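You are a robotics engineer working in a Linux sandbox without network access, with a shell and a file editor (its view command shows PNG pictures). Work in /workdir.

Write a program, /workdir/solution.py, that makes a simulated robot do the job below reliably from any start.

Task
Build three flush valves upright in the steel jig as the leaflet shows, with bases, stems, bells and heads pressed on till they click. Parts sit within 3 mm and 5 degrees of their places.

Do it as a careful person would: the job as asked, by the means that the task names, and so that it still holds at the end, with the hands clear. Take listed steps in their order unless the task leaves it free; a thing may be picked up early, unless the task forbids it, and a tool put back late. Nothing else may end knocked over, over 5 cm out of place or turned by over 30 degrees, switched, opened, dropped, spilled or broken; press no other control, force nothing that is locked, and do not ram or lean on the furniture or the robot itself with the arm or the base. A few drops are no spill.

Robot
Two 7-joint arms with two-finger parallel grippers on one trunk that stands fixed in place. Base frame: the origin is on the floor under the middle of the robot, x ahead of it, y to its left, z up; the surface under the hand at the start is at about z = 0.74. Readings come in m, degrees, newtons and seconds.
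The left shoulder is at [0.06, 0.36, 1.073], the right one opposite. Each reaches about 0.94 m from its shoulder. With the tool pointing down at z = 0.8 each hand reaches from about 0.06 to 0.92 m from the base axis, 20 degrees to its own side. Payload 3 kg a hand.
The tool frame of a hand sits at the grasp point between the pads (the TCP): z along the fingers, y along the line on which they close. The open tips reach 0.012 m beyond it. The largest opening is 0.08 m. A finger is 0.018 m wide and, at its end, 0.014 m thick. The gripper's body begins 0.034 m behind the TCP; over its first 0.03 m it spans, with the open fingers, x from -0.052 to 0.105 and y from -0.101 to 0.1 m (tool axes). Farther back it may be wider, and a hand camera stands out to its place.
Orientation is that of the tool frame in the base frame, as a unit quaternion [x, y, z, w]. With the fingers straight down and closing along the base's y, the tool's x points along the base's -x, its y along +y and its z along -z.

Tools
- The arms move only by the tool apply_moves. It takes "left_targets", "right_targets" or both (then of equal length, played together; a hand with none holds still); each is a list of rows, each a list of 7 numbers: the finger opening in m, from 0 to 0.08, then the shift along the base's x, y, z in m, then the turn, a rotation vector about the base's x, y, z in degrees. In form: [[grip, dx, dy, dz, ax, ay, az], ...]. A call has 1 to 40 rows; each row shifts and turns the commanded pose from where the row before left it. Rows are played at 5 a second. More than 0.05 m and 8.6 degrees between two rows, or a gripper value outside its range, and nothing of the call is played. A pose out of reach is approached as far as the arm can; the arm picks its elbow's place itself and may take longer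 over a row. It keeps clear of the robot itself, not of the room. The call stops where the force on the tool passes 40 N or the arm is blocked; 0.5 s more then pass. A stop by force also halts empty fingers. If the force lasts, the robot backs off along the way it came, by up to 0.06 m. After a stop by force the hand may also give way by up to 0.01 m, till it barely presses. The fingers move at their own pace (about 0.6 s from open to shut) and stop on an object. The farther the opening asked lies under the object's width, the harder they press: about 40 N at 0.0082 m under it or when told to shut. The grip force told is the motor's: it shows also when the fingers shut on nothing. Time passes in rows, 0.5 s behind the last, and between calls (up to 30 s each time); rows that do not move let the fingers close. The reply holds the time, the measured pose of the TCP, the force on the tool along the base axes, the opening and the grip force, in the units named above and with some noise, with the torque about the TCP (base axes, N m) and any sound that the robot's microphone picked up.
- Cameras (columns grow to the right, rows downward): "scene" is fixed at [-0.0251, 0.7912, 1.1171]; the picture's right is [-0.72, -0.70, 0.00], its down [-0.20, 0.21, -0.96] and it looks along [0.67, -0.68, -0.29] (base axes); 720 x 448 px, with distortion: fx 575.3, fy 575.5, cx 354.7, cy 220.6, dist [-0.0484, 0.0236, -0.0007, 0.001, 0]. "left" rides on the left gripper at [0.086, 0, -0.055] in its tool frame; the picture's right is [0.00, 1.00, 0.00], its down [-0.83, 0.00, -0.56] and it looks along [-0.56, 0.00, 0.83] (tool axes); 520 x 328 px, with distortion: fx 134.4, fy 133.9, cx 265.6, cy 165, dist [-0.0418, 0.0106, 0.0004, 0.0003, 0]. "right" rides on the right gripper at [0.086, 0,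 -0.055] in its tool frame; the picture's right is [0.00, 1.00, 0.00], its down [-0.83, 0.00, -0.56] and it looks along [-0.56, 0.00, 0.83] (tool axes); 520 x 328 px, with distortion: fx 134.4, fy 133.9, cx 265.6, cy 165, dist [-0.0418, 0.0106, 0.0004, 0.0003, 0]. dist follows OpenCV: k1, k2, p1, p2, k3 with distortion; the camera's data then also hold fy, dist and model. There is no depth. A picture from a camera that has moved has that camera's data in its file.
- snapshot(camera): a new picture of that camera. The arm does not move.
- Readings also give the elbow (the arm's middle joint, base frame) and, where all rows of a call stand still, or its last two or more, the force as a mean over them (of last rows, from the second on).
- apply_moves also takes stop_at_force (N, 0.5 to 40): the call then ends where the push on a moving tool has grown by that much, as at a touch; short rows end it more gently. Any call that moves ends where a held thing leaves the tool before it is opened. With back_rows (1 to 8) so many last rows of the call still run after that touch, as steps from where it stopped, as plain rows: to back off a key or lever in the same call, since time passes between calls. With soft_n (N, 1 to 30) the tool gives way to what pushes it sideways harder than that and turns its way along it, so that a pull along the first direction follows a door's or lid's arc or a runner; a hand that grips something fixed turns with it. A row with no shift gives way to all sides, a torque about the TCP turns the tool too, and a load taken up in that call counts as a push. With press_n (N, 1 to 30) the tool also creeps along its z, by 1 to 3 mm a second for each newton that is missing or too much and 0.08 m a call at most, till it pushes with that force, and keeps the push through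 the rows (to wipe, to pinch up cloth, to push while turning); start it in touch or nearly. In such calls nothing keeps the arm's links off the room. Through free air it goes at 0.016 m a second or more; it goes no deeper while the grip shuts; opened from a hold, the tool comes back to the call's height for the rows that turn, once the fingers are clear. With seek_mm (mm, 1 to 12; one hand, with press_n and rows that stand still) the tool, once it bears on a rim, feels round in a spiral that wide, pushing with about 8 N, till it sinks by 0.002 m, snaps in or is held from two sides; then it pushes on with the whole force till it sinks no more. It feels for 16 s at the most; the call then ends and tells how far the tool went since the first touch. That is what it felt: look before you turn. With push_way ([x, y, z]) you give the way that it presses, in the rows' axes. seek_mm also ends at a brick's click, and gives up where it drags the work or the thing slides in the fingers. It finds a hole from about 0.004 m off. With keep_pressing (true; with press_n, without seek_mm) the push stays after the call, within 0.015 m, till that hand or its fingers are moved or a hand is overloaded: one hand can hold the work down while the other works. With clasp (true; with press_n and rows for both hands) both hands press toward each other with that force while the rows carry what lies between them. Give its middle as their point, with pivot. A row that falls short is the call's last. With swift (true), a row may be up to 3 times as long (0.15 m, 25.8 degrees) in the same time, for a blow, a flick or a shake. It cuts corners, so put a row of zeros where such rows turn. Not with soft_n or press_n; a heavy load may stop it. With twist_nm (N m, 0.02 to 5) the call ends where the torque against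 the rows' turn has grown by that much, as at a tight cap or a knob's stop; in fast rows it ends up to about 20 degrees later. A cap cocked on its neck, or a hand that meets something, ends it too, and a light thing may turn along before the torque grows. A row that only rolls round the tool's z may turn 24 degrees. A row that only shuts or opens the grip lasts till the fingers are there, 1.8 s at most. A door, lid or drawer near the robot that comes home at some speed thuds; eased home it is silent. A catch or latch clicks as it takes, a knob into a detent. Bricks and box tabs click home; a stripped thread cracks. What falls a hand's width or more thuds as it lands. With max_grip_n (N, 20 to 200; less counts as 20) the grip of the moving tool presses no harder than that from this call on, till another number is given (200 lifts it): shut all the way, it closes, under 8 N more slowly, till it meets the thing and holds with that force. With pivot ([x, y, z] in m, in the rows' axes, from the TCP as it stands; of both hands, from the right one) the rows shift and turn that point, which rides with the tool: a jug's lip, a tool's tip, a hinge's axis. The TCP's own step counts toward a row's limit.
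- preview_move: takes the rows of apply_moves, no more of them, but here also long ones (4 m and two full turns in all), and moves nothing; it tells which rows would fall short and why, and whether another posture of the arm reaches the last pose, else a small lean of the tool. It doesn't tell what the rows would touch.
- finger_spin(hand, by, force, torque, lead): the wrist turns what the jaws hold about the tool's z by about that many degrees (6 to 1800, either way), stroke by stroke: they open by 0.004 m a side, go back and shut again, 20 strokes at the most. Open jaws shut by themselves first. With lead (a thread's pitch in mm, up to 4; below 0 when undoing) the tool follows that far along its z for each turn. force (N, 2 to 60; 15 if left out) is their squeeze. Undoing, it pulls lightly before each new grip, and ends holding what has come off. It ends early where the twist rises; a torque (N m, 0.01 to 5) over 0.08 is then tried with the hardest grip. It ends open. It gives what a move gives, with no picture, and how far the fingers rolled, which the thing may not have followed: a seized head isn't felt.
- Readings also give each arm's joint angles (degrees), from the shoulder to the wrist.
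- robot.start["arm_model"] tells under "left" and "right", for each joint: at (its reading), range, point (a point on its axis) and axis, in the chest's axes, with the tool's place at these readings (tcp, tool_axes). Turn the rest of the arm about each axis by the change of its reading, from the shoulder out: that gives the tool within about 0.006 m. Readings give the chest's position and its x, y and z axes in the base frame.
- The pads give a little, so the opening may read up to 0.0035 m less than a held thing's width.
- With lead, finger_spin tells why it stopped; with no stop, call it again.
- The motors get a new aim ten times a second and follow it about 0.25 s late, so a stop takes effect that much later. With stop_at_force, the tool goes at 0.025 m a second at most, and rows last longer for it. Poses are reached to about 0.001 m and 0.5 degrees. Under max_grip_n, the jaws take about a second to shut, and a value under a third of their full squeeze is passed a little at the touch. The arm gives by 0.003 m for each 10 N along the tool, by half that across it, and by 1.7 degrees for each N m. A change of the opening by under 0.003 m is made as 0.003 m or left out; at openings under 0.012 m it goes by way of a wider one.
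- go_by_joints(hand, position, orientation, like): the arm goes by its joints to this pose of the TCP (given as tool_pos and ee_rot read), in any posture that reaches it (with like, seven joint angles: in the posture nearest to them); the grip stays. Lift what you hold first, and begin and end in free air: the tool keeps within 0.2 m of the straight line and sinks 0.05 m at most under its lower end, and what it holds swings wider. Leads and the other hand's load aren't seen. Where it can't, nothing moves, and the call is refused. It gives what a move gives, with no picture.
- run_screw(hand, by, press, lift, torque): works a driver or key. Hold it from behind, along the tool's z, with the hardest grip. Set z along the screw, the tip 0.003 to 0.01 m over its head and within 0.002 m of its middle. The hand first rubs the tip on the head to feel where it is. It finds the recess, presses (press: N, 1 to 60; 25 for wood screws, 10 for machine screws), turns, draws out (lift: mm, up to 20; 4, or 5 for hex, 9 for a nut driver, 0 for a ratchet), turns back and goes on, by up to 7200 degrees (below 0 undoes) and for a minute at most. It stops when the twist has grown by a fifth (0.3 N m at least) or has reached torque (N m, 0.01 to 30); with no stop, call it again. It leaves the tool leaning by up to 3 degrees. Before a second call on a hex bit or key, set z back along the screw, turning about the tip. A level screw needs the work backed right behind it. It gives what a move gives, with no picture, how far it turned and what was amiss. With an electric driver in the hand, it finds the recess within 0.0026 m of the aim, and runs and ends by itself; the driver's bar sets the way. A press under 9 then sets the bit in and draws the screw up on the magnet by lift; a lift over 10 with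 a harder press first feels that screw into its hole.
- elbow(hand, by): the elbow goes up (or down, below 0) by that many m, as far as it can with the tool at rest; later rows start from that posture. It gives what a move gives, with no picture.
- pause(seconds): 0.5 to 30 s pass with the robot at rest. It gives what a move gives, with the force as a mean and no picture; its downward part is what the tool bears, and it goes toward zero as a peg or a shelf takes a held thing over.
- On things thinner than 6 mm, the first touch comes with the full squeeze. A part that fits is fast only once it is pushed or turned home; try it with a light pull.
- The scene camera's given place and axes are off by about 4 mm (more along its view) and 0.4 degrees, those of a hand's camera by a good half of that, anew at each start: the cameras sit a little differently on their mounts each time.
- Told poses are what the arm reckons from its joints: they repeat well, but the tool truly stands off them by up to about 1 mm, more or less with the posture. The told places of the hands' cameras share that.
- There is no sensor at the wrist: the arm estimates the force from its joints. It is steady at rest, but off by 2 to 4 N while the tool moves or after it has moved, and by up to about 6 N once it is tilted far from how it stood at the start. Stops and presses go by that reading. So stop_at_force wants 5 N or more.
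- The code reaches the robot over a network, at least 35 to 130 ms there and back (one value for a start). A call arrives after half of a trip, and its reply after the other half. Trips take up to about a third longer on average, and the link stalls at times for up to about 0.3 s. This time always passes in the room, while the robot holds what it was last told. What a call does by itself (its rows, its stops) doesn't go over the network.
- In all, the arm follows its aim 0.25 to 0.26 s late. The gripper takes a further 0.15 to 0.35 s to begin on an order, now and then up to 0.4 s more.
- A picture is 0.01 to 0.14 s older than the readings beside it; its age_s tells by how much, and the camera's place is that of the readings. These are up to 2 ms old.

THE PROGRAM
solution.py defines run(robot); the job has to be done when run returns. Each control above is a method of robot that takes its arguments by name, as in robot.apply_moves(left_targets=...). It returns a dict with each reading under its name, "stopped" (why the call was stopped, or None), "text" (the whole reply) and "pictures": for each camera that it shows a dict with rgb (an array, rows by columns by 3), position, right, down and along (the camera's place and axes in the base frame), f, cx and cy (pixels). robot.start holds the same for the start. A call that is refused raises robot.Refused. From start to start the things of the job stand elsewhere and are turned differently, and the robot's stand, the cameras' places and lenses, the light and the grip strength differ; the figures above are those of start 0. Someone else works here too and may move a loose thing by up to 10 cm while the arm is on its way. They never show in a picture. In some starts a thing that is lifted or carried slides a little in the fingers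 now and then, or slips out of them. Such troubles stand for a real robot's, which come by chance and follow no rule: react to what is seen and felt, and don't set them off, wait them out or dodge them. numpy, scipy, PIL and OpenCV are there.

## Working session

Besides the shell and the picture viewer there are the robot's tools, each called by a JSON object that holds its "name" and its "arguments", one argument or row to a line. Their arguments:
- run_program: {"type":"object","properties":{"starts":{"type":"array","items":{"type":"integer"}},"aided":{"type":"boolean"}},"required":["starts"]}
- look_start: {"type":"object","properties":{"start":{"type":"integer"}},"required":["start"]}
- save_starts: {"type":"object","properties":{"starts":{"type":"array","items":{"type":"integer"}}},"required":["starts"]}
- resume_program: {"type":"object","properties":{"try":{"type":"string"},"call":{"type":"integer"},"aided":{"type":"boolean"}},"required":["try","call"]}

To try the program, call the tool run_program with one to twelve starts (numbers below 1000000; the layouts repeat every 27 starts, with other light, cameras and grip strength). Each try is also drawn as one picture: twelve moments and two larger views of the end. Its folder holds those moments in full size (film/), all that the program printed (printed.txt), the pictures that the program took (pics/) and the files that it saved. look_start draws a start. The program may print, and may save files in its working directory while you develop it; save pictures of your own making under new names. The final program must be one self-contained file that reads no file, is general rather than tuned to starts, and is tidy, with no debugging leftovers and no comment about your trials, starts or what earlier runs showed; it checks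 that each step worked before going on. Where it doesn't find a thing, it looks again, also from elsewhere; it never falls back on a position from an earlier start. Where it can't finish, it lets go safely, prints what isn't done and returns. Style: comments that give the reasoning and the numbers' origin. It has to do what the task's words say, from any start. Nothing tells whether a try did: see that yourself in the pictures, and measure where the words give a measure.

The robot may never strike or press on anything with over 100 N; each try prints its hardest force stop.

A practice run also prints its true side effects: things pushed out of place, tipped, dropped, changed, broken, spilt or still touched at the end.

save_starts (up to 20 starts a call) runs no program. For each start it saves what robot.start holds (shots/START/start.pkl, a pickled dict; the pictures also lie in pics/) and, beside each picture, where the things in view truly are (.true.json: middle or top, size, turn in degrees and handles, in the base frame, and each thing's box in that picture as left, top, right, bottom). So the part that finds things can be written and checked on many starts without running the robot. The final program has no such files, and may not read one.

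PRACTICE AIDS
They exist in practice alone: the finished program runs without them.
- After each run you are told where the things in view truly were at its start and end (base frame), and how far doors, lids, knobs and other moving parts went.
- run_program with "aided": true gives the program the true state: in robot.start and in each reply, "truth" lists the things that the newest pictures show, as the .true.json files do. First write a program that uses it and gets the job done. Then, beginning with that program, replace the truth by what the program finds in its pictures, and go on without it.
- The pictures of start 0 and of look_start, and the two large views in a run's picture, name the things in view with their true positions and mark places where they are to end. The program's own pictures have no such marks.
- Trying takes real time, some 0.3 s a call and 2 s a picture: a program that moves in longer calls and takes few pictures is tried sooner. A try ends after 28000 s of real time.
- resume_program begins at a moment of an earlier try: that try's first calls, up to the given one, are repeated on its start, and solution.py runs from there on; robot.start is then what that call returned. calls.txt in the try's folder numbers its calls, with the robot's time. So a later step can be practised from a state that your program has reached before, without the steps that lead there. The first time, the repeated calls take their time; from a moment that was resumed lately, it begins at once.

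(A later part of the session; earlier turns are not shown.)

```bash
cd /workdir && grep -vE "^[0-9]+ (above|HEARD)" runs/029_start15/log.txt | sed -n 1,60p | cut -c1-190
```

```text
127 survey [('stem', 0.47)] 18 jig [739.7  60.7] [-0.3 -0.3 -0.  -0.2  0.2 -0.1] [-0.2  0.1  0.   0.1  0.1 -0. ]
127 plan ----- washer left h13 p0 cost 0.9  [616.3 477.7 757.2] call 79 real 115 s
135 seen #1 washer sup 0.72 0.72/49 [ 0.2 -0.4  0.2 -1.  -0.5  0. ] err[-0.4  0.4 -1.6]/0 
138 seen #2 washer sup 0.77 0.70/57 [ 0.4 -0.6  0.5 -0.9 -0.6  0. ] err[-0.3  0.1 -1.3]/0 0.76@2
143 grip gap 63.4 15.6 [-0.1 -0.   0.3 -0.3 -0.   0.2] [-0.8 -0.4 -0.7]
146 held #3 washer sup 0.71/64 [ 0.1 -0.3 -0.6 -1.  -1.2  0. ] err[-0.6 -0.4 -0.5]/0  
151 held #4 washer sup 0.67/65 [-0.6  0.1 -0.3  0.   0.1 -0. ] err[ 0.3 -0.6 -0.5]/1  
155 held #5 washer sup 0.61/65 [ 0.7 -0.1  0.2 -0.   0.1 -0. ] err[ 0.1  0.5 -0.5]/1  
155 sight sup 0.68/118 [-0.1  0.3]  | held [ 0.1 -0.  -0.1 -0.   0.1 -0. ] err[-0.   0.6 -0.4]/1
160 touch washer [1.2 0.1 2.4] F [-0.4 -1.6 -0.3] STOP
170 inspect #6 washer sup 0.67/101 [ 0.4  0.5 -0.7] tilt 2.3 err[-0.3  0.4 -1.2]/0
170 plan ----- washer left h12 p0 cost 0.5  [616.6 283.5 757.7] call 115 real 166 s
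178 seen #7 washer sup 0.70 0.70/57 [-0.5  0.6  1.3  2.7  2.2 -0. ] err[-0.9  1.   0. ]/0 *0.68@2 0.67@3 0.68@3
180 seen #8 washer sup 0.78 0.74/60 [-0.3  0.5  1.2  2.6  1.5 -0. ] err[-0.6  0.9 -0. ]/0 0.75@2 0.76@2 0.76@2
188 grip gap 63.0 15.2 [ 0.4  0.1 -1.1 -0.1  0.3 -0.4] [-1.2 -0.7 -0.4]
190 held #9 washer sup 0.70/66 [-1.5 -0.5  1.1 -2.  -2.7 -0. ] err[-0.9 -0.8 -1.5]/0 *0.67@2 0.67@4 
195 held #10 washer sup 0.66/66 [ 0.2 -0.   0.1  0.1 -0.1  0. ] err[-1.4 -0.2 -1.5]/3 0.65@2 
198 held #11 washer sup 0.64/66 [ 0.5  0.  -0.6 -0.   0.9 -0. ] err[-1.2  0.5 -0.9]/2  
198 sight sup 0.67/131 [-0.7  0.6]  | held [ 0.5  0.1 -0.3 -0.   0.4 -0. ] err[-1.   0.9 -0.5]/2
202 touch washer [-0.2 -0.3  3.8] F [-0.4  0.   1.8] STOP
212 inspect #12 washer sup 0.70/98 [-0.7  0.1 -0.3] tilt 3.2 err[-1.1  0.9 -0.8]/0
212 trouble TROUBLE the washer has missed its seat call 151 [759.4  83.6 880.3]
223 inspect #13 washer sup 0.68/96 [-0.4  0.3 -0.8] tilt 3.1 err[-0.9  1.1 -1.2]/0
223 plan ----- washer left h12 p0 cost 0.4  [739.1  61.1 799.8] call 159 real 222 s
230 seen #14 washer sup 0.61 0.61/58 [0.1 1.8 1.8 4.1 0.4 0.1] err[-0.8  2.7  0.6]/0 *0.58@3 0.58@5 0.58@2
233 seen #15 washer sup 0.69 0.66/59 [-0.2  1.3  1.2  3.1  2.  -0. ] err[-0.9  2.2  0.1]/0 *0.65@2 0.66@2
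240 grip gap 59.8 1.2 [-0.5 -0.9  1.5  0.3 -0.3  0. ] [-1.  -0.2  2.8]
241 trouble TROUBLE the washer did not come between the fingers call 173 [738.2  61.3 811.3]
272 furniture jig sup 0.54/1382 [0.4 0.2 0.1]
272 found #16 washer sup 0.80/238 [739.2  61.1 798. ] tilt 1 err[ 0.2  0.1 -3. ]/0
281 inspect #17 washer sup 0.72/96 [-0.7  0.4 -0.9] tilt 2.9 err[-0.2  0.4 -1.2]/0
281 plan ----- washer left h12 p0 cost 0.5  [738.8  61.4 799.8] call 201 real 273 s
287 seen #18 washer sup 0.64 0.64/57 [-1.3  1.1  1.8  3.8  3.  -0. ] err[-1.4  1.3  0.7]/0 *0.57@4
289 seen #19 washer sup 0.70 0.66/59 [-1.4  1.1  1.9  3.7  3.1 -0. ] err[-1.4  1.3  0.7]/0 *0.65@4 0.67@3 0.68@2
294 grip gap 60.8 0.4 [ 0.1  0.4  1.  -0.2  0.2  0. ] [-2.5 -0.7  1.6]
296 trouble TROUBLE the washer did not come between the fingers call 213 [737.9  62.5 812. ]
328 furniture jig sup 0.54/1356 [0.7 0.3 0. ]
328 found #20 washer sup 0.82/262 [739.7  60.9 797.6] tilt 2 err[ 0.7 -0.1 -3.4]/0
338 inspect #21 washer sup 0.72/96 [-0.7  0.3 -0.3] tilt 2.6 err[ 0.1  0.2 -0.8]/0
338 plan ----- washer left h12 p0 cost 0.5  [739.1  61.2 800.2] call 241 real 326 s
342 seen #22 washer sup 0.63 0.63/55 [-1.5  0.2  1.4  2.3  2.9 -0.1] err[-1.2  0.3  0.6]/0 *0.59@3 0.61@2
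345 seen #23 washer sup 0.69 0.66/56 [ 0.  -0.3 -0.3  0.2  2.6 -0.1] err[ 0.3 -0.1 -1.1]/0 0.70@3
352 grip gap 72.4 41.4 [-0.4  0.  -0.2  0.3  0.  -0.4] [-1.5  0.1  0.2]
356 grip gap 72.4 41.5 [-0.8  0.1  1.   0.3 -0.  -0.9] [-3.9  1.  -0.5]
361 grip gap 60.8 0.2 [ 0.1 -0.4  3.2  0.4 -0.  -0.3] [-0.9 -1.1  0.7]
362 trouble TROUBLE the washer did not come between the fingers call 263 [739.4  61.  813.1]
395 furniture jig sup 0.54/1371 [ 0.6  0.4 -0. ]
395 found #24 washer sup 0.82/241 [739.4  61.1 798. ] tilt 1 err[ 0.4  0.1 -3. ]/0
405 inspect #25 washer sup 0.70/96 [-0.6  0.5 -1.1] tilt 2.1 err[-0.1  0.6 -1.5]/0
405 plan ----- washer left h13 p0 cost 0.4  [616.4 380.6 757.5] call 291 real 399 s
410 seen #26 washer sup 0.67 0.67/52 [-0.  -0.5  1.7  2.5  1.2 -0. ] err[-0.5  0.1  0.2]/0 *0.64@2
412 seen #27 washer sup 0.76 0.73/57 [-0.  -0.2  1.6  2.3  0.9 -0. ] err[-0.5  0.3  0.1]/0 *0.74@2 0.75@2 0.72@4
419 grip gap 63.0 12.3 [ 0.4 -0.6  0.4  0.3  0.1  0.3] [-1.5 -0.8 -0.5]
422 held #28 washer sup 0.72/66 [-0.6  0.1 -0.3 -0.  -2.  -0. ] err[-0.4  0.1  0.2]/0 0.69@2 
427 held #29 washer sup 0.65/66 [-0.1 -0.1  0.7  0.  -1.  -0. ] err[ 0.7  0.1 -0.7]/2 0.63@5 
431 held #30 washer sup 0.67/67 [ 0.9 -0.7 -0.6 -0.5  1.3 -0. ] err[-1.2  0.5 -0.4]/1 0.63@3 
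431 sight sup 0.74/126 [0.3 0.2]  | held [-0.1  0.1  0.   0.  -0.1  0. ] err[-1.1  0.6 -0.4]/1
437 touch washer [0.7 0.1 1.5] F [-0.7 -0.4 -0.7] STOP
446 inspect #31 washer sup 0.70/101 [ 1.  -0.3 -0.4] tilt 1.3 err[-0.  -0.3 -0.7]/0
446 plan ----- base left h86 p0 cost 0.8  [824.5 477.1 788.5] call 329 real 447 s
```

```bash
cd /workdir && grep -E "survey|inspect|TROUBLE|STOPPED|REFUSED|post|furniture|plan" runs/029_start0/log.txt | cut -c1-170
```

```text
120 survey [] 18 jig [590.7  11.1] [ 0.3 -0.2 -0.1 -0.1 -0.1  0.2] [ 0.6  0.   0.3 -0.  -0.2  0.1]
120 plan ----- washer left h13 p0 cost 0.5  [467.6 234.2 758.3] call 79 real 108 s
160 inspect #6 washer sup 0.69/97 [-0.1 -0.3  0.2] tilt 2.7 err[ 1.3  0.9 -0.4]/0
160 trouble TROUBLE the washer has missed its seat call 114 [609.6 -75.5 880.2]
172 inspect #7 washer sup 0.70/98 [-0.2 -0.1 -0.4] tilt 2.9 err[ 1.1  1.4 -1.4]/0
172 plan ----- washer left h12 p0 cost 0.6  [591.1 -98.6 799.6] call 123 real 157 s
192 trouble TROUBLE the washer did not come between the fingers call 138 [592.6 -98.8 812.4]
223 furniture jig sup 0.60/1441 [0.9 0.3 0.1]
232 inspect #11 washer sup 0.70/109 [ 0.6 -1.1 -0.3] tilt 4.4 err[ 2.   0.  -0.9]/0
232 plan ----- washer left h12 p0 cost 0.7  [ 592.  -100.   800.1] call 166 real 216 s
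257 trouble TROUBLE the washer did not come between the fingers call 188 [591.2 -99.6 812.7]
289 furniture jig sup 0.60/1443 [1.  0.2 0. ]
299 inspect #15 washer sup 0.69/109 [ 0.7 -0.9 -0.2] tilt 3.5 err[ 2.2  0.2 -0.9]/0
299 plan ----- washer left h12 p0 cost 0.7  [592.2 -99.8 800.1] call 216 real 279 s
312 STOPPED apply_moves stopped in row 1 (left hand): the force on the tool passed its limit at 40 N (the readings are from after the stop); the commanded pose is now the
312 trouble TROUBLE a move was stopped (stopped in row 1 (left hand): the force on the tool passed its limit at 40 N (the readings are from after the stop); the commanded
343 furniture jig sup 0.62/1342 [0.8 0.3 0. ]
353 inspect #19 washer sup 0.69/107 [ 0.7 -0.9 -0.4] tilt 3.4 err[ 2.1  0.3 -0.9]/0
353 plan ----- washer left h12 p0 cost 0.7  [592.1 -99.7 800.1] call 254 real 329 s
369 trouble TROUBLE the washer slipped out of the fingers call 270 [ 592.3 -100.2  831. ]
404 furniture jig sup 0.60/1437 [ 0.6  0.6 -0.1]
414 inspect #24 washer sup 0.70/107 [ 0.4 -0.9 -0.1] tilt 2.9 err[ 2.2  0.4 -0.8]/0
414 plan ----- washer left h12 p0 cost 0.6  [591.2 -99.6 800.2] call 298 real 388 s
440 trouble TROUBLE the washer did not come between the fingers call 320 [591.5 -97.9 813.5]
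471 furniture jig sup 0.61/1437 [ 0.6  0.4 -0. ]
471 plan ----- washer left h13 p0 cost 0.5  [467.7 331.  758.7] call 342 real 445 s
515 inspect #33 washer sup 0.71/99 [ 0.   0.2 -0. ] tilt 2.4 err[ 1.1  1.6 -0.6]/0
515 plan ----- washer left h13 p0 cost 0.6  [467.7 427.9 758.6] call 378 real 486 s
557 inspect #39 washer sup 0.68/108 [ 0.5 -0.6 -0.2] tilt 3.4 err[ 1.4  0.5 -1. ]/0
557 trouble TROUBLE the washer has missed its seat call 413 [609.8 143.5 879.8]
568 inspect #40 washer sup 0.69/106 [ 0.6 -0.6 -0.2] tilt 2.4 err[ 1.5  0.6 -0.8]/0
577 inspect #41 washer sup 0.69/103 [ 1.  -0.4 -0.5] tilt 2.8 err[ 2.   0.8 -1.4]/0
577 plan ----- washer left h12 p0 cost 0.7  [592.  -99.2 799.6] call 428 real 539 s
596 trouble TROUBLE the washer did not come between the fingers call 446 [ 593.4 -100.2  813.5]
630 furniture jig sup 0.58/1232 [ 0.4  0.9 -0.1]
640 inspect #45 washer sup 0.67/106 [ 0.5 -0.9 -0.5] tilt 3.4 err[ 2.2  0.4 -1.2]/0
640 plan ----- washer right h12 p0 cost 0.5  [591.2 -99.6 799.8] call 474 real 603 s
666 STOPPED apply_moves stopped in row 2 (right hand): the force on the tool passed its limit at 40 N (the readings are from after the stop); the commanded pose is now th
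666 trouble TROUBLE a move was stopped (stopped in row 2 (right hand): the force on the tool passed its limit at 40 N (the readings are from after the stop); the commande
697 furniture jig sup 0.52/1107 [ 0.4  1.  -0.1]
697 furniture right mat sup 0.68/621 [-0.9  0.2  0. ]
711 inspect #48 washer sup 0.77/102 [-0.9 -0.4  0.8] tilt 1.4 err[0.  0.6 0.7]/0
711 plan ----- base left h86 p0 cost 0.4  [675.2 426.9 789.2] call 524 real 679 s
751 plan ----- base left h86 p0 cost 0.2  [675.1 233.8 788.7] call 556 real 738 s
789 plan ----- base left h86 p0 cost 0.3  [675.4 330.7 788.7] call 589 real 801 s
823 plan ----- seal left h10 p0 cost 0.4  [569.5 234.2 760.3] call 618 real 848 s
859 inspect #69 seal sup 0.76/55 [ 1.3 -0.9 -2. ] tilt 2.7 err[ 2.3  0.1 -3.3]/0
859 plan ----- seal left h10 p0 cost 0.4  [569.7 331.2 760.4] call 654 real 888 s
900 inspect #75 seal sup 0.74/53 [-0.8 -0.5 -2.1] tilt 0.8 err[ 1.8  1.6 -3.3]/0
900 plan ----- seal left h10 p0 cost 0.7  [569.8 427.8 759.7] call 691 real 928 s
939 inspect #81 seal sup 0.72/55 [ 2.2 -1.9 -2.1] tilt 3.0 err[ 1.4  0.9 -3.6]/0
939 plan ----- stem right h213 p0 cost 0.9  [ 689.4 -223.   866.3] call 727 real 970 s
972 post dist 207 along -0.78
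1003 plan ----- stem right h57 p-89 cost 2.9  [ 888.  -384.1  762.5] call 769 real 1066 s
1040 post dist 256 along -0.93
1064 plan ----- stem right h155 p90 cost 1.6  [ 715.6 -294.   767.6] call 811 real 1142 s
1105 post dist 214 along 0.65
1129 post dist 214 along 0.73
1145 trouble TROUBLE there is no free way for the arm call 863 [ 591.8 -101.3  965. ]
1145 trouble TROUBLE there is no free way for the arm call 863 [ 591.8 -101.3  965. ]
1145 trouble TROUBLE there is no free way for the arm call 863 [ 591.8 -101.3  965. ]
1145 trouble TROUBLE there is no free way for the arm call 863 [ 591.8 -101.3  965. ]
```

```bash
cd /workdir && grep -vE "^[0-9]+ (above|HEARD)" runs/029_start15/log.txt | awk '/plan ----- stem/{p=1} /plan ----- bell/{p=0} p' | cut -c1-175 | sed 's/  */ /g'
```

```text
675 plan ----- stem right h120 p60 cost 1.3 [ 831.3 -162.9 864.9] call 533 real 768 s
687 seen #65 stem sup 0.63 0.63/113 [-0.6 7.1 0.3 -0.1 -0.1 0. ] err[-0.5 7.4 -0.8]/0 0.59@3 0.61@3 0.61@2
687 trouble TROUBLE the stem lies otherwise than planned for call 539 [ 829. -215.7 971.7]
690 plan ----- stem right h156 p-45 cost 1.4 [ 830.5 -155.6 865.2] call 541 real 781 s
699 seen #66 stem sup 0.60 0.60/128 [-0.1 -5.8 -0.4 0.5 -0. -0. ] err[-0.7 0.6 -1.3]/0 *0.21@7 0.59@2
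699 trouble TROUBLE the stem lies otherwise than planned for call 546 [ 804.9 -120.6 946. ]
702 plan ----- stem right h120 p59 cost 1.3 [ 830.3 -162.4 864.7] call 548 real 791 s
711 seen #67 stem sup 0.67 0.67/114 [ 0.6 8. -1.3 -0.4 -0.1 0. ] err[-0.3 9.4 -2.6]/0 *0.62@3 0.66@3
711 trouble TROUBLE the stem lies otherwise than planned for call 553 [ 827.3 -215.6 970.7]
715 plan ----- stem right h156 p-45 cost 1.4 [ 830.7 -153.6 863.4] call 555 real 801 s
723 seen #68 stem sup 0.58 0.58/127 [-1.1 -7.2 0.6 0.6 0.1 -0. ] err[-1.2 1. -2. ]/0 *0.23@10 0.55@2 0.54@2
723 trouble TROUBLE the stem lies otherwise than planned for call 560 [ 805.1 -119.7 943.2]
727 plan ----- stem right h120 p59 cost 1.3 [ 829.8 -162. 864. ] call 562 real 810 s
735 seen #69 stem sup 0.64 0.64/112 [ 0.5 5.4 1.5 -0.2 0. 0. ] err[-0.7 7. -0.4]/0 0.62@3 0.63@4 0.65@4
738 seen #70 stem sup 0.66 0.63/99 [ 0.7 6.3 1.6 -0.2 -0. 0. ] err[-0.6 7.8 -0.4]/0 *0.62@2 0.65@3 0.62@4
741 seen #71 stem sup 0.66 0.63/92 [ 0.6 4.3 2. -1.3 0. 0. ] err[-0.6 8. 0. ]/0 *0.61@4 0.65@3 0.64@3
741 trouble TROUBLE the stem lies otherwise than planned for call 573 [ 828.3 -190.4 886.5]
744 plan ----- stem right h156 p-45 cost 1.4 [ 830.4 -155. 866. ] call 575 real 826 s
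754 seen #72 stem sup 0.59 0.59/125 [ 0.1 -4.8 0.2 1.1 -0.2 0. ] err[-1. 0.9 0.3]/0 *0.24@12 0.57@2
754 trouble TROUBLE the stem lies otherwise than planned for call 581 [ 804.8 -119.6 945.9]
757 plan ----- stem right h120 p59 cost 1.2 [ 830. -162.1 866.3] call 583 real 836 s
765 seen #73 stem sup 0.63 0.63/112 [ 0.1 5.8 -1.6 -0.5 0.1 0. ] err[-0.7 7.8 -1.3]/0 *0.58@4
765 trouble TROUBLE the stem lies otherwise than planned for call 588 [ 826.5 -214.8 972.6]
768 plan ----- stem right h138 p59 cost 1.2 [ 830.3 -155.2 864.7] call 590 real 844 s
773 seen #74 stem sup 0.72 0.72/113 [ 1.5 -0.3 0.1 0. 0.1 -0. ] err[ 0.9 7.4 -1.2]/0 0.71@4 0.70@2 0.69@3
775 seen #75 stem sup 0.70 0.64/120 [ 1.4 0.4 1. 0.5 0. -0. ] err[ 0.7 7.2 -0.3]/0 0.70@4 0.68@2 0.67@2
778 seen #76 stem sup 0.71 0.67/115 [ 1.2 -0.9 3. -0.7 0.3 0. ] err[1.1 8.3 1.6]/0 *0.69@3 0.69@3 0.67@3
785 grip gap 23.4 40.8 [ 0.4 -1. 0.3 0.3 -0.3 0.5] [1.2 0.7 1.5]
789 held #77 stem sup 0.72/68 [ 1.2 1.4 -3.8 -0.3 1.3 0.4] err[0.2 3.2 1.5]/2 
799 post dist 214 along 0.84
801 held #78 stem sup 0.63/143 [-0.4 -1.2 -1.7 0.2 -0.1 -0.4] err[-0.7 2.1 2.5]/2 W
806 held #79 stem sup 0.60/174 [ 0.1 0.6 3. -0.1 -1.1 0.2] err[-1.5 2.1 1. ]/0 0.60@2 W
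806 sight sup 0.62/95 [-0.4 0.6] err[-0.7 1.3 0.3]/0 | held [ 0.2 -0. -0.4 0. 0.1 -0. ] err[-1.5 1.8 1. ]/0 [ 0.1 0.9 -0.2]
810 touch stem [0.3 0.4 1.9] F [-0.1 0.6 1.8] STOP
814 press stem [0.7 0.3 0.7] F [ 1.4 -0.3 3.2] STOP
821 plan ----- stem right h103 p-74 cost 3.6 [ 877.1 -398.7 763.6] call 631 real 913 s
827 seen #80 stem sup 0.62 0.62/113 [ 0.2 1.3 -1. -0.3 0.6 -0.4] err[-1.1 0.2 -0.1]/96 0.61@3
830 seen #81 stem sup 0.63 0.59/108 [-0.1 0.8 -0.7 -0.3 0.6 -0.5] err[-1.6 -0.1 0.2]/96 0.62@2 0.63@3
832 seen #82 stem sup 0.64 0.63/92 [-1.1 0.2 -0.3 -0.2 0.5 -0.5] err[-2.5 -0.6 0.5]/96 0.63@2
837 grip gap 22.3 40.7 [-0.1 0.2 -0. -0.1 0. -0.1] [-0.6 1.8 0.3]
841 held #83 stem sup 0.50/24 [-0.7 -0.4 -1.4 0.1 -0.8 0.3] err[-2. -0.9 0.9]/96 0.49@13 0.48@11 
852 post dist 214 along -0.83
855 held #84 stem sup 0.61/123 [-2.3 4.6 3.2 -0.4 0.1 -1.5] err[ 1.3 1.3 -0.3]/1 *0.59@5 W
860 held #85 stem sup 0.58/142 [-0.8 -0.4 0.5 0.1 0. 0.3] err[ 1.4 1.6 -1.5]/1 W
860 sight sup 0.67/62 [-0. 0.5] err[0.6 0.2 0.3]/0 | held [-0.4 -0.5 -0.7 0. -0.1 0.2] err[ 1.4 0.9 -1.7]/1 [ 0.8 0.2 -0.1]
865 touch stem [ 0.3 -0.5 1.5] F [1.1 0.9 2. ] STOP
869 press stem [ 1.3 0.2 -0.4] F [ 1.7 -1. 2.8] STOP
872 press stem [ 1.9 0.3 -1.4] F [1.6 1.1 5.5] STOP
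882 plan ----- stem right h55 p-90E cost 5.5 ASIDE to [559.7 129. ] [ 933. -203.8 768.1] call 675 real 993 s
897 seen #86 stem sup 0.64 0.64/121 [-1.3 1.7 1.4 -1.1 0.4 -1.1] err[-0.2 -0. 3.1]/95 *0.63@3
900 seen #87 stem sup 0.67 0.65/121 [-1.4 1.7 1.8 -1.2 0.5 -1.2] err[-0.1 -0.1 3.2]/95 *0.66@2
905 grip gap 61.2 41.0 [0. 0.2 0.6 0. 0.2 0.1] [0.6 1. 1.5]
912 held #88 stem sup 0.53/96 [-0.5 1.7 0.2 -1.2 0. -0.9] err[-1.9 -0.3 -1.3]/94 *0.46@5 0.49@3 0.49@2 
922 held #89 stem sup 0.59/96 [-0.3 -0.9 0.2 0.5 0. 0.5] err[0.6 0.6 0.1]/96 0.56@3 
927 touch stem [ 1.4 -0.3 -0.6] F [ 1.5 -0.8 2. ] STOP
931 placed #90 stem sup 0.56/121 [ 7.1 -0.1 1. 0. 0.1 -1.3] err[-2.1 -0.4 1.3]/96
931 plan ----- stem left h72 p74 cost 0.9 [564.9 128.6 765.3] call 703 real 1045 s
944 seen #91 stem sup 0.68 0.68/126 [ 1.2 1.2 -0. 0.3 -0. 0. ] err[-0.8 0.8 0.7]/96 0.64@3 0.66@2 0.68@3
947 seen #92 stem sup 0.72 0.68/107 [ 1.3 1.3 -0.8 0. -0. 0. ] err[-0.8 0.9 0.5]/96 0.70@2 0.69@3 0.72@2
949 seen #93 stem sup 0.73 0.68/106 [ 1.2 1.1 -1.5 0.2 -0. -0. ] err[-0.9 0.7 -0.6]/96 *0.71@2 0.71@3
957 grip gap 52.6 41.1 [-0.3 0.8 -0.3 0.1 -0.1 0.1] [-1.5 -0.9 -1.3]
961 held #94 stem sup 0.54/67 [-0.2 -1.3 -1.8 0.3 1.1 -1. ] err[ 0.9 0.1 -0.7]/95 *0.52@2 0.54@9 0.51@7 
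971 post dist 214 along -0.83
974 held #95 stem sup 0.61/147 [-1.7 0.6 0.3 -0.2 -0.5 0.9] err[-0.7 -0.4 1.2]/1 *0.60@2 0.61@2 0.59@2 W
978 held #96 stem sup 0.57/154 [ 0.5 -0.4 0.2 0.1 -0.2 -0.4] err[0.7 0.4 0.2]/1 0.56@4 0.57@2 0.56@4 W
978 sight sup 0.49/152 [ 0.3 -0.5] err[0.1 0.2 0.2]/0 | held [ 0.1 -0. 0.2 -0. -0.1 0. ] err[0.6 0.4 0.1]/1 [ 0. 0.2 -0.3]
982 touch stem [-0. 0.3 3.2] F [-1.3 -2.5 1.5] STOP
986 press stem [ 0. -0.2 0.1] F [-1.7 -2.7 3.1] STOP
```

```bash
cd /workdir && grep -vE "^[0-9]+ (HEARD)" runs/029_start0/log.txt | awk '/plan ----- stem/{p=1} p' | cut -c1-185 | sed 's/  */ /g' | head -52
```

```text
939 plan ----- stem right h213 p0 cost 0.9 [ 689.4 -223. 866.3] call 727 real 970 s
952 seen #82 stem sup 0.67 0.67/123 [ 0.5 0.8 2. 0.7 -0.6 -0. ] err[-0.3 -0.6 2.3]/0 *0.64@2 0.64@4 0.65@3
954 seen #83 stem sup 0.69 0.67/124 [-0.4 0.2 1.7 0.7 0.2 0. ] err[ 0.4 -1.1 2. ]/0 *0.68@4 0.68@2 0.68@5
961 grip gap 23.7 40.1 [ 0.1 -0.5 0.6 0.3 0.1 -0.1] [-1.1 -0.2 0.5]
965 held #84 stem sup 0.57/106 [ 0.4 0. -1.2 0. 0.2 0. ] err[ 0.4 -0.8 2.5]/0 0.57@11 
972 post dist 207 along -0.78
974 held #85 stem sup 0.64/217 [ 0.3 0.7 2.2 -0.1 1.2 0. ] err[-0.1 0.4 0.6]/1 *0.61@5 0.62@4 W
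979 held #86 stem sup 0.63/212 [ 2.2 -0.6 -2.2 0.4 0.3 -0. ] err[ 0.1 -0.6 2.1]/1 0.63@2 0.62@2 0.63@2 W
979 sight sup 0.52/132 [0.5 0.2] err[1.4 0.3 0.2]/0 | held [ 0.7 0.7 -0.9 -0.2 0.2 0. ] err[-0.1 -1. 3. ]/1 [-0. 1. 0.7]
981 above stem [ 0. 0.1 10.7] F [-1.6 -0.6 -1.3] 
983 touch stem [0. 0.4 7.6] F [-1.7 -0.9 -0.2] STOP
987 press stem [-0.1 0. 7.6] F [-0.5 -0.1 1.1] STOP
991 press stem [ 0.3 -1. 6.6] F [-1.8 0.3 0.1] STOP
996 press stem [1.1 1.7 3.2] F [-1.1 -0.5 1.7] STOP
1003 plan ----- stem right h57 p-89 cost 2.9 [ 888. -384.1 762.5] call 769 real 1066 s
1013 seen #87 stem sup 0.63 0.63/108 [ 0.9 0. -1.8 -0.2 -1. -0.3] err[ 0.9 0.2 -0.1]/96 0.61@4 0.64@3 0.63@6
1015 seen #88 stem sup 0.66 0.65/100 [ 1.4 -0.3 -0.7 -0.1 -0.5 -0.2] err[ 1.4 0.1 -0. ]/96 0.66@4 0.63@5
1018 seen #89 stem sup 0.67 0.64/102 [ 1.9 -0.5 -0.2 -0.1 -0.4 -0.2] err[ 1.9 -0.1 0.2]/96 0.67@4 0.65@3
1024 grip gap 52.5 40.1 [ 0.1 0.2 0.6 0.1 0.4 -0.2] [-0.3 0.3 -0.3]
1027 held #90 stem sup 0.68/64 [-4.3 -0.3 0. 0. 0.7 0.1] err[-2.7 -0.4 1.9]/96 *0.58@7 0.64@2 
1040 post dist 256 along -0.93
1042 held #91 stem sup 0.65/187 [ 3.3 -0.6 2.1 0. -0.5 0.3] err[0.8 0.1 0.1]/0 0.63@3 W
1048 held #92 stem sup 0.64/160 [-1.7 -0.2 0. 0. -0.8 0.2] err[ 2.7 -0.3 -0.6]/1 *0.60@2 W
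1048 sight sup 0.46/47 [0.1 0.3] err[1.9 0.3 0.2]/0 | held [ 0.8 0.1 -0.1 -0. 0.1 -0.1] err[ 2.4 -0.3 0.2]/1 [-0.4 0.5 0.7]
1051 above stem [ 0.6 -0.5 11.7] F [-4.9 0.5 -5.1] 
1053 touch stem [ 1. -0.7 2.7] F [-5.4 1.3 -4.2] STOP
1057 press stem [ 2.2 -0.2 -0.3] F [-5.6 -1.1 -0.6] STOP
1064 plan ----- stem right h155 p90 cost 1.6 [ 715.6 -294. 767.6] call 811 real 1142 s
1073 seen #93 stem sup 0.79 0.79/102 [ 0.1 -1.3 0.2 0.1 -0. 0.7] err[ 0.3 0.1 -0.1]/98 
1075 seen #94 stem sup 0.81 0.76/82 [ 0.2 -1.5 0.6 0.1 0.1 0.7] err[ 0.3 -0.2 -0.1]/98 
1078 seen #95 stem sup 0.83 0.79/79 [ 0.2 -1.5 0.6 0.1 0.1 0.6] err[ 0.3 -0.2 -0. ]/98 
1082 grip gap 22.7 39.6 [-0.3 -0.4 -0.3 -0. 0.1 -0.1] [-0.4 0.4 2. ]
1087 held #96 stem sup 0.68/39 [ 0.5 0. 1.4 -0. -0.8 0.1] err[ 0.5 -0.2 0.6]/98 0.65@6 0.67@7 
1105 post dist 214 along 0.65
1107 held #97 stem sup 0.60/127 [-3.5 -0.5 14.6 -0. -3.8 -0.4] err[-1.5 1.6 2.2]/4 *0.34@11 0.57@2 0.58@2 W
1129 post dist 214 along 0.73
1131 held #98 stem sup 0.61/132 [ 0.3 0. -0.5 0. 0.3 0. ] err[-1.3 1.8 2. ]/0 0.58@5 0.61@2 W
1136 held #99 stem sup 0.59/158 [ 1.1 0.2 -0.1 -0. -0.1 0.1] err[-0.5 1.8 0.7]/1 0.58@2 W
1136 sight sup 0.69/66 [0.2 0.5] err[1.8 1.6 0.3]/0 | held [ 0.5 -0. -0.4 0. -0.2 -0.1] err[-0.3 1.1 0.3]/1 [ 0.8 0.6 -0.5]
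1139 above stem [ 0.1 -0.2 11.9] F [-0.5 2.9 0.8] 
1141 touch stem [-0.4 0.6 1.7] F [-2.4 5.1 2.6] STOP
1144 press stem [0.1 1.1 0.5] F [-2.8 2.2 2.6] STOP
1145 trouble TROUBLE there is no free way for the arm call 863 [ 591.8 -101.3 965. ]
1145 trouble TROUBLE there is no free way for the arm call 863 [ 591.8 -101.3 965. ]
1145 trouble TROUBLE there is no free way for the arm call 863 [ 591.8 -101.3 965. ]
1145 trouble TROUBLE there is no free way for the arm call 863 [ 591.8 -101.3 965. ]
1157 end real 1262 s
```

```bash
cd /workdir && wc -l src/* && cat build.py
```

```text
   100 src/a_base.py
   147 src/b_shape.py
    57 src/c_parts.py
   160 src/d_view.py
    91 src/e_fit.py
   163 src/f_find.py
    96 src/g_grasp.py
    83 src/k_chain.py
   277 src/l_plan.py
   141 src/m_arm.py
   222 src/n_scene.py
   380 src/p_job.py
  1917 total
import glob,sys
text='\n\n'.join(open(f).read() for f in sorted(glob.glob('/workdir/src/*.py')))
if 'dev' in sys.argv: text+='\n\n'+open('/workdir/devtail.py').read()
else: text=''.join(l for l in text.splitlines(True) if not l.strip().startswith('note('))
compile(text,'solution.py','exec'); open('/workdir/solution.py','w').write(text); print(len(text.splitlines()),'lines')
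```

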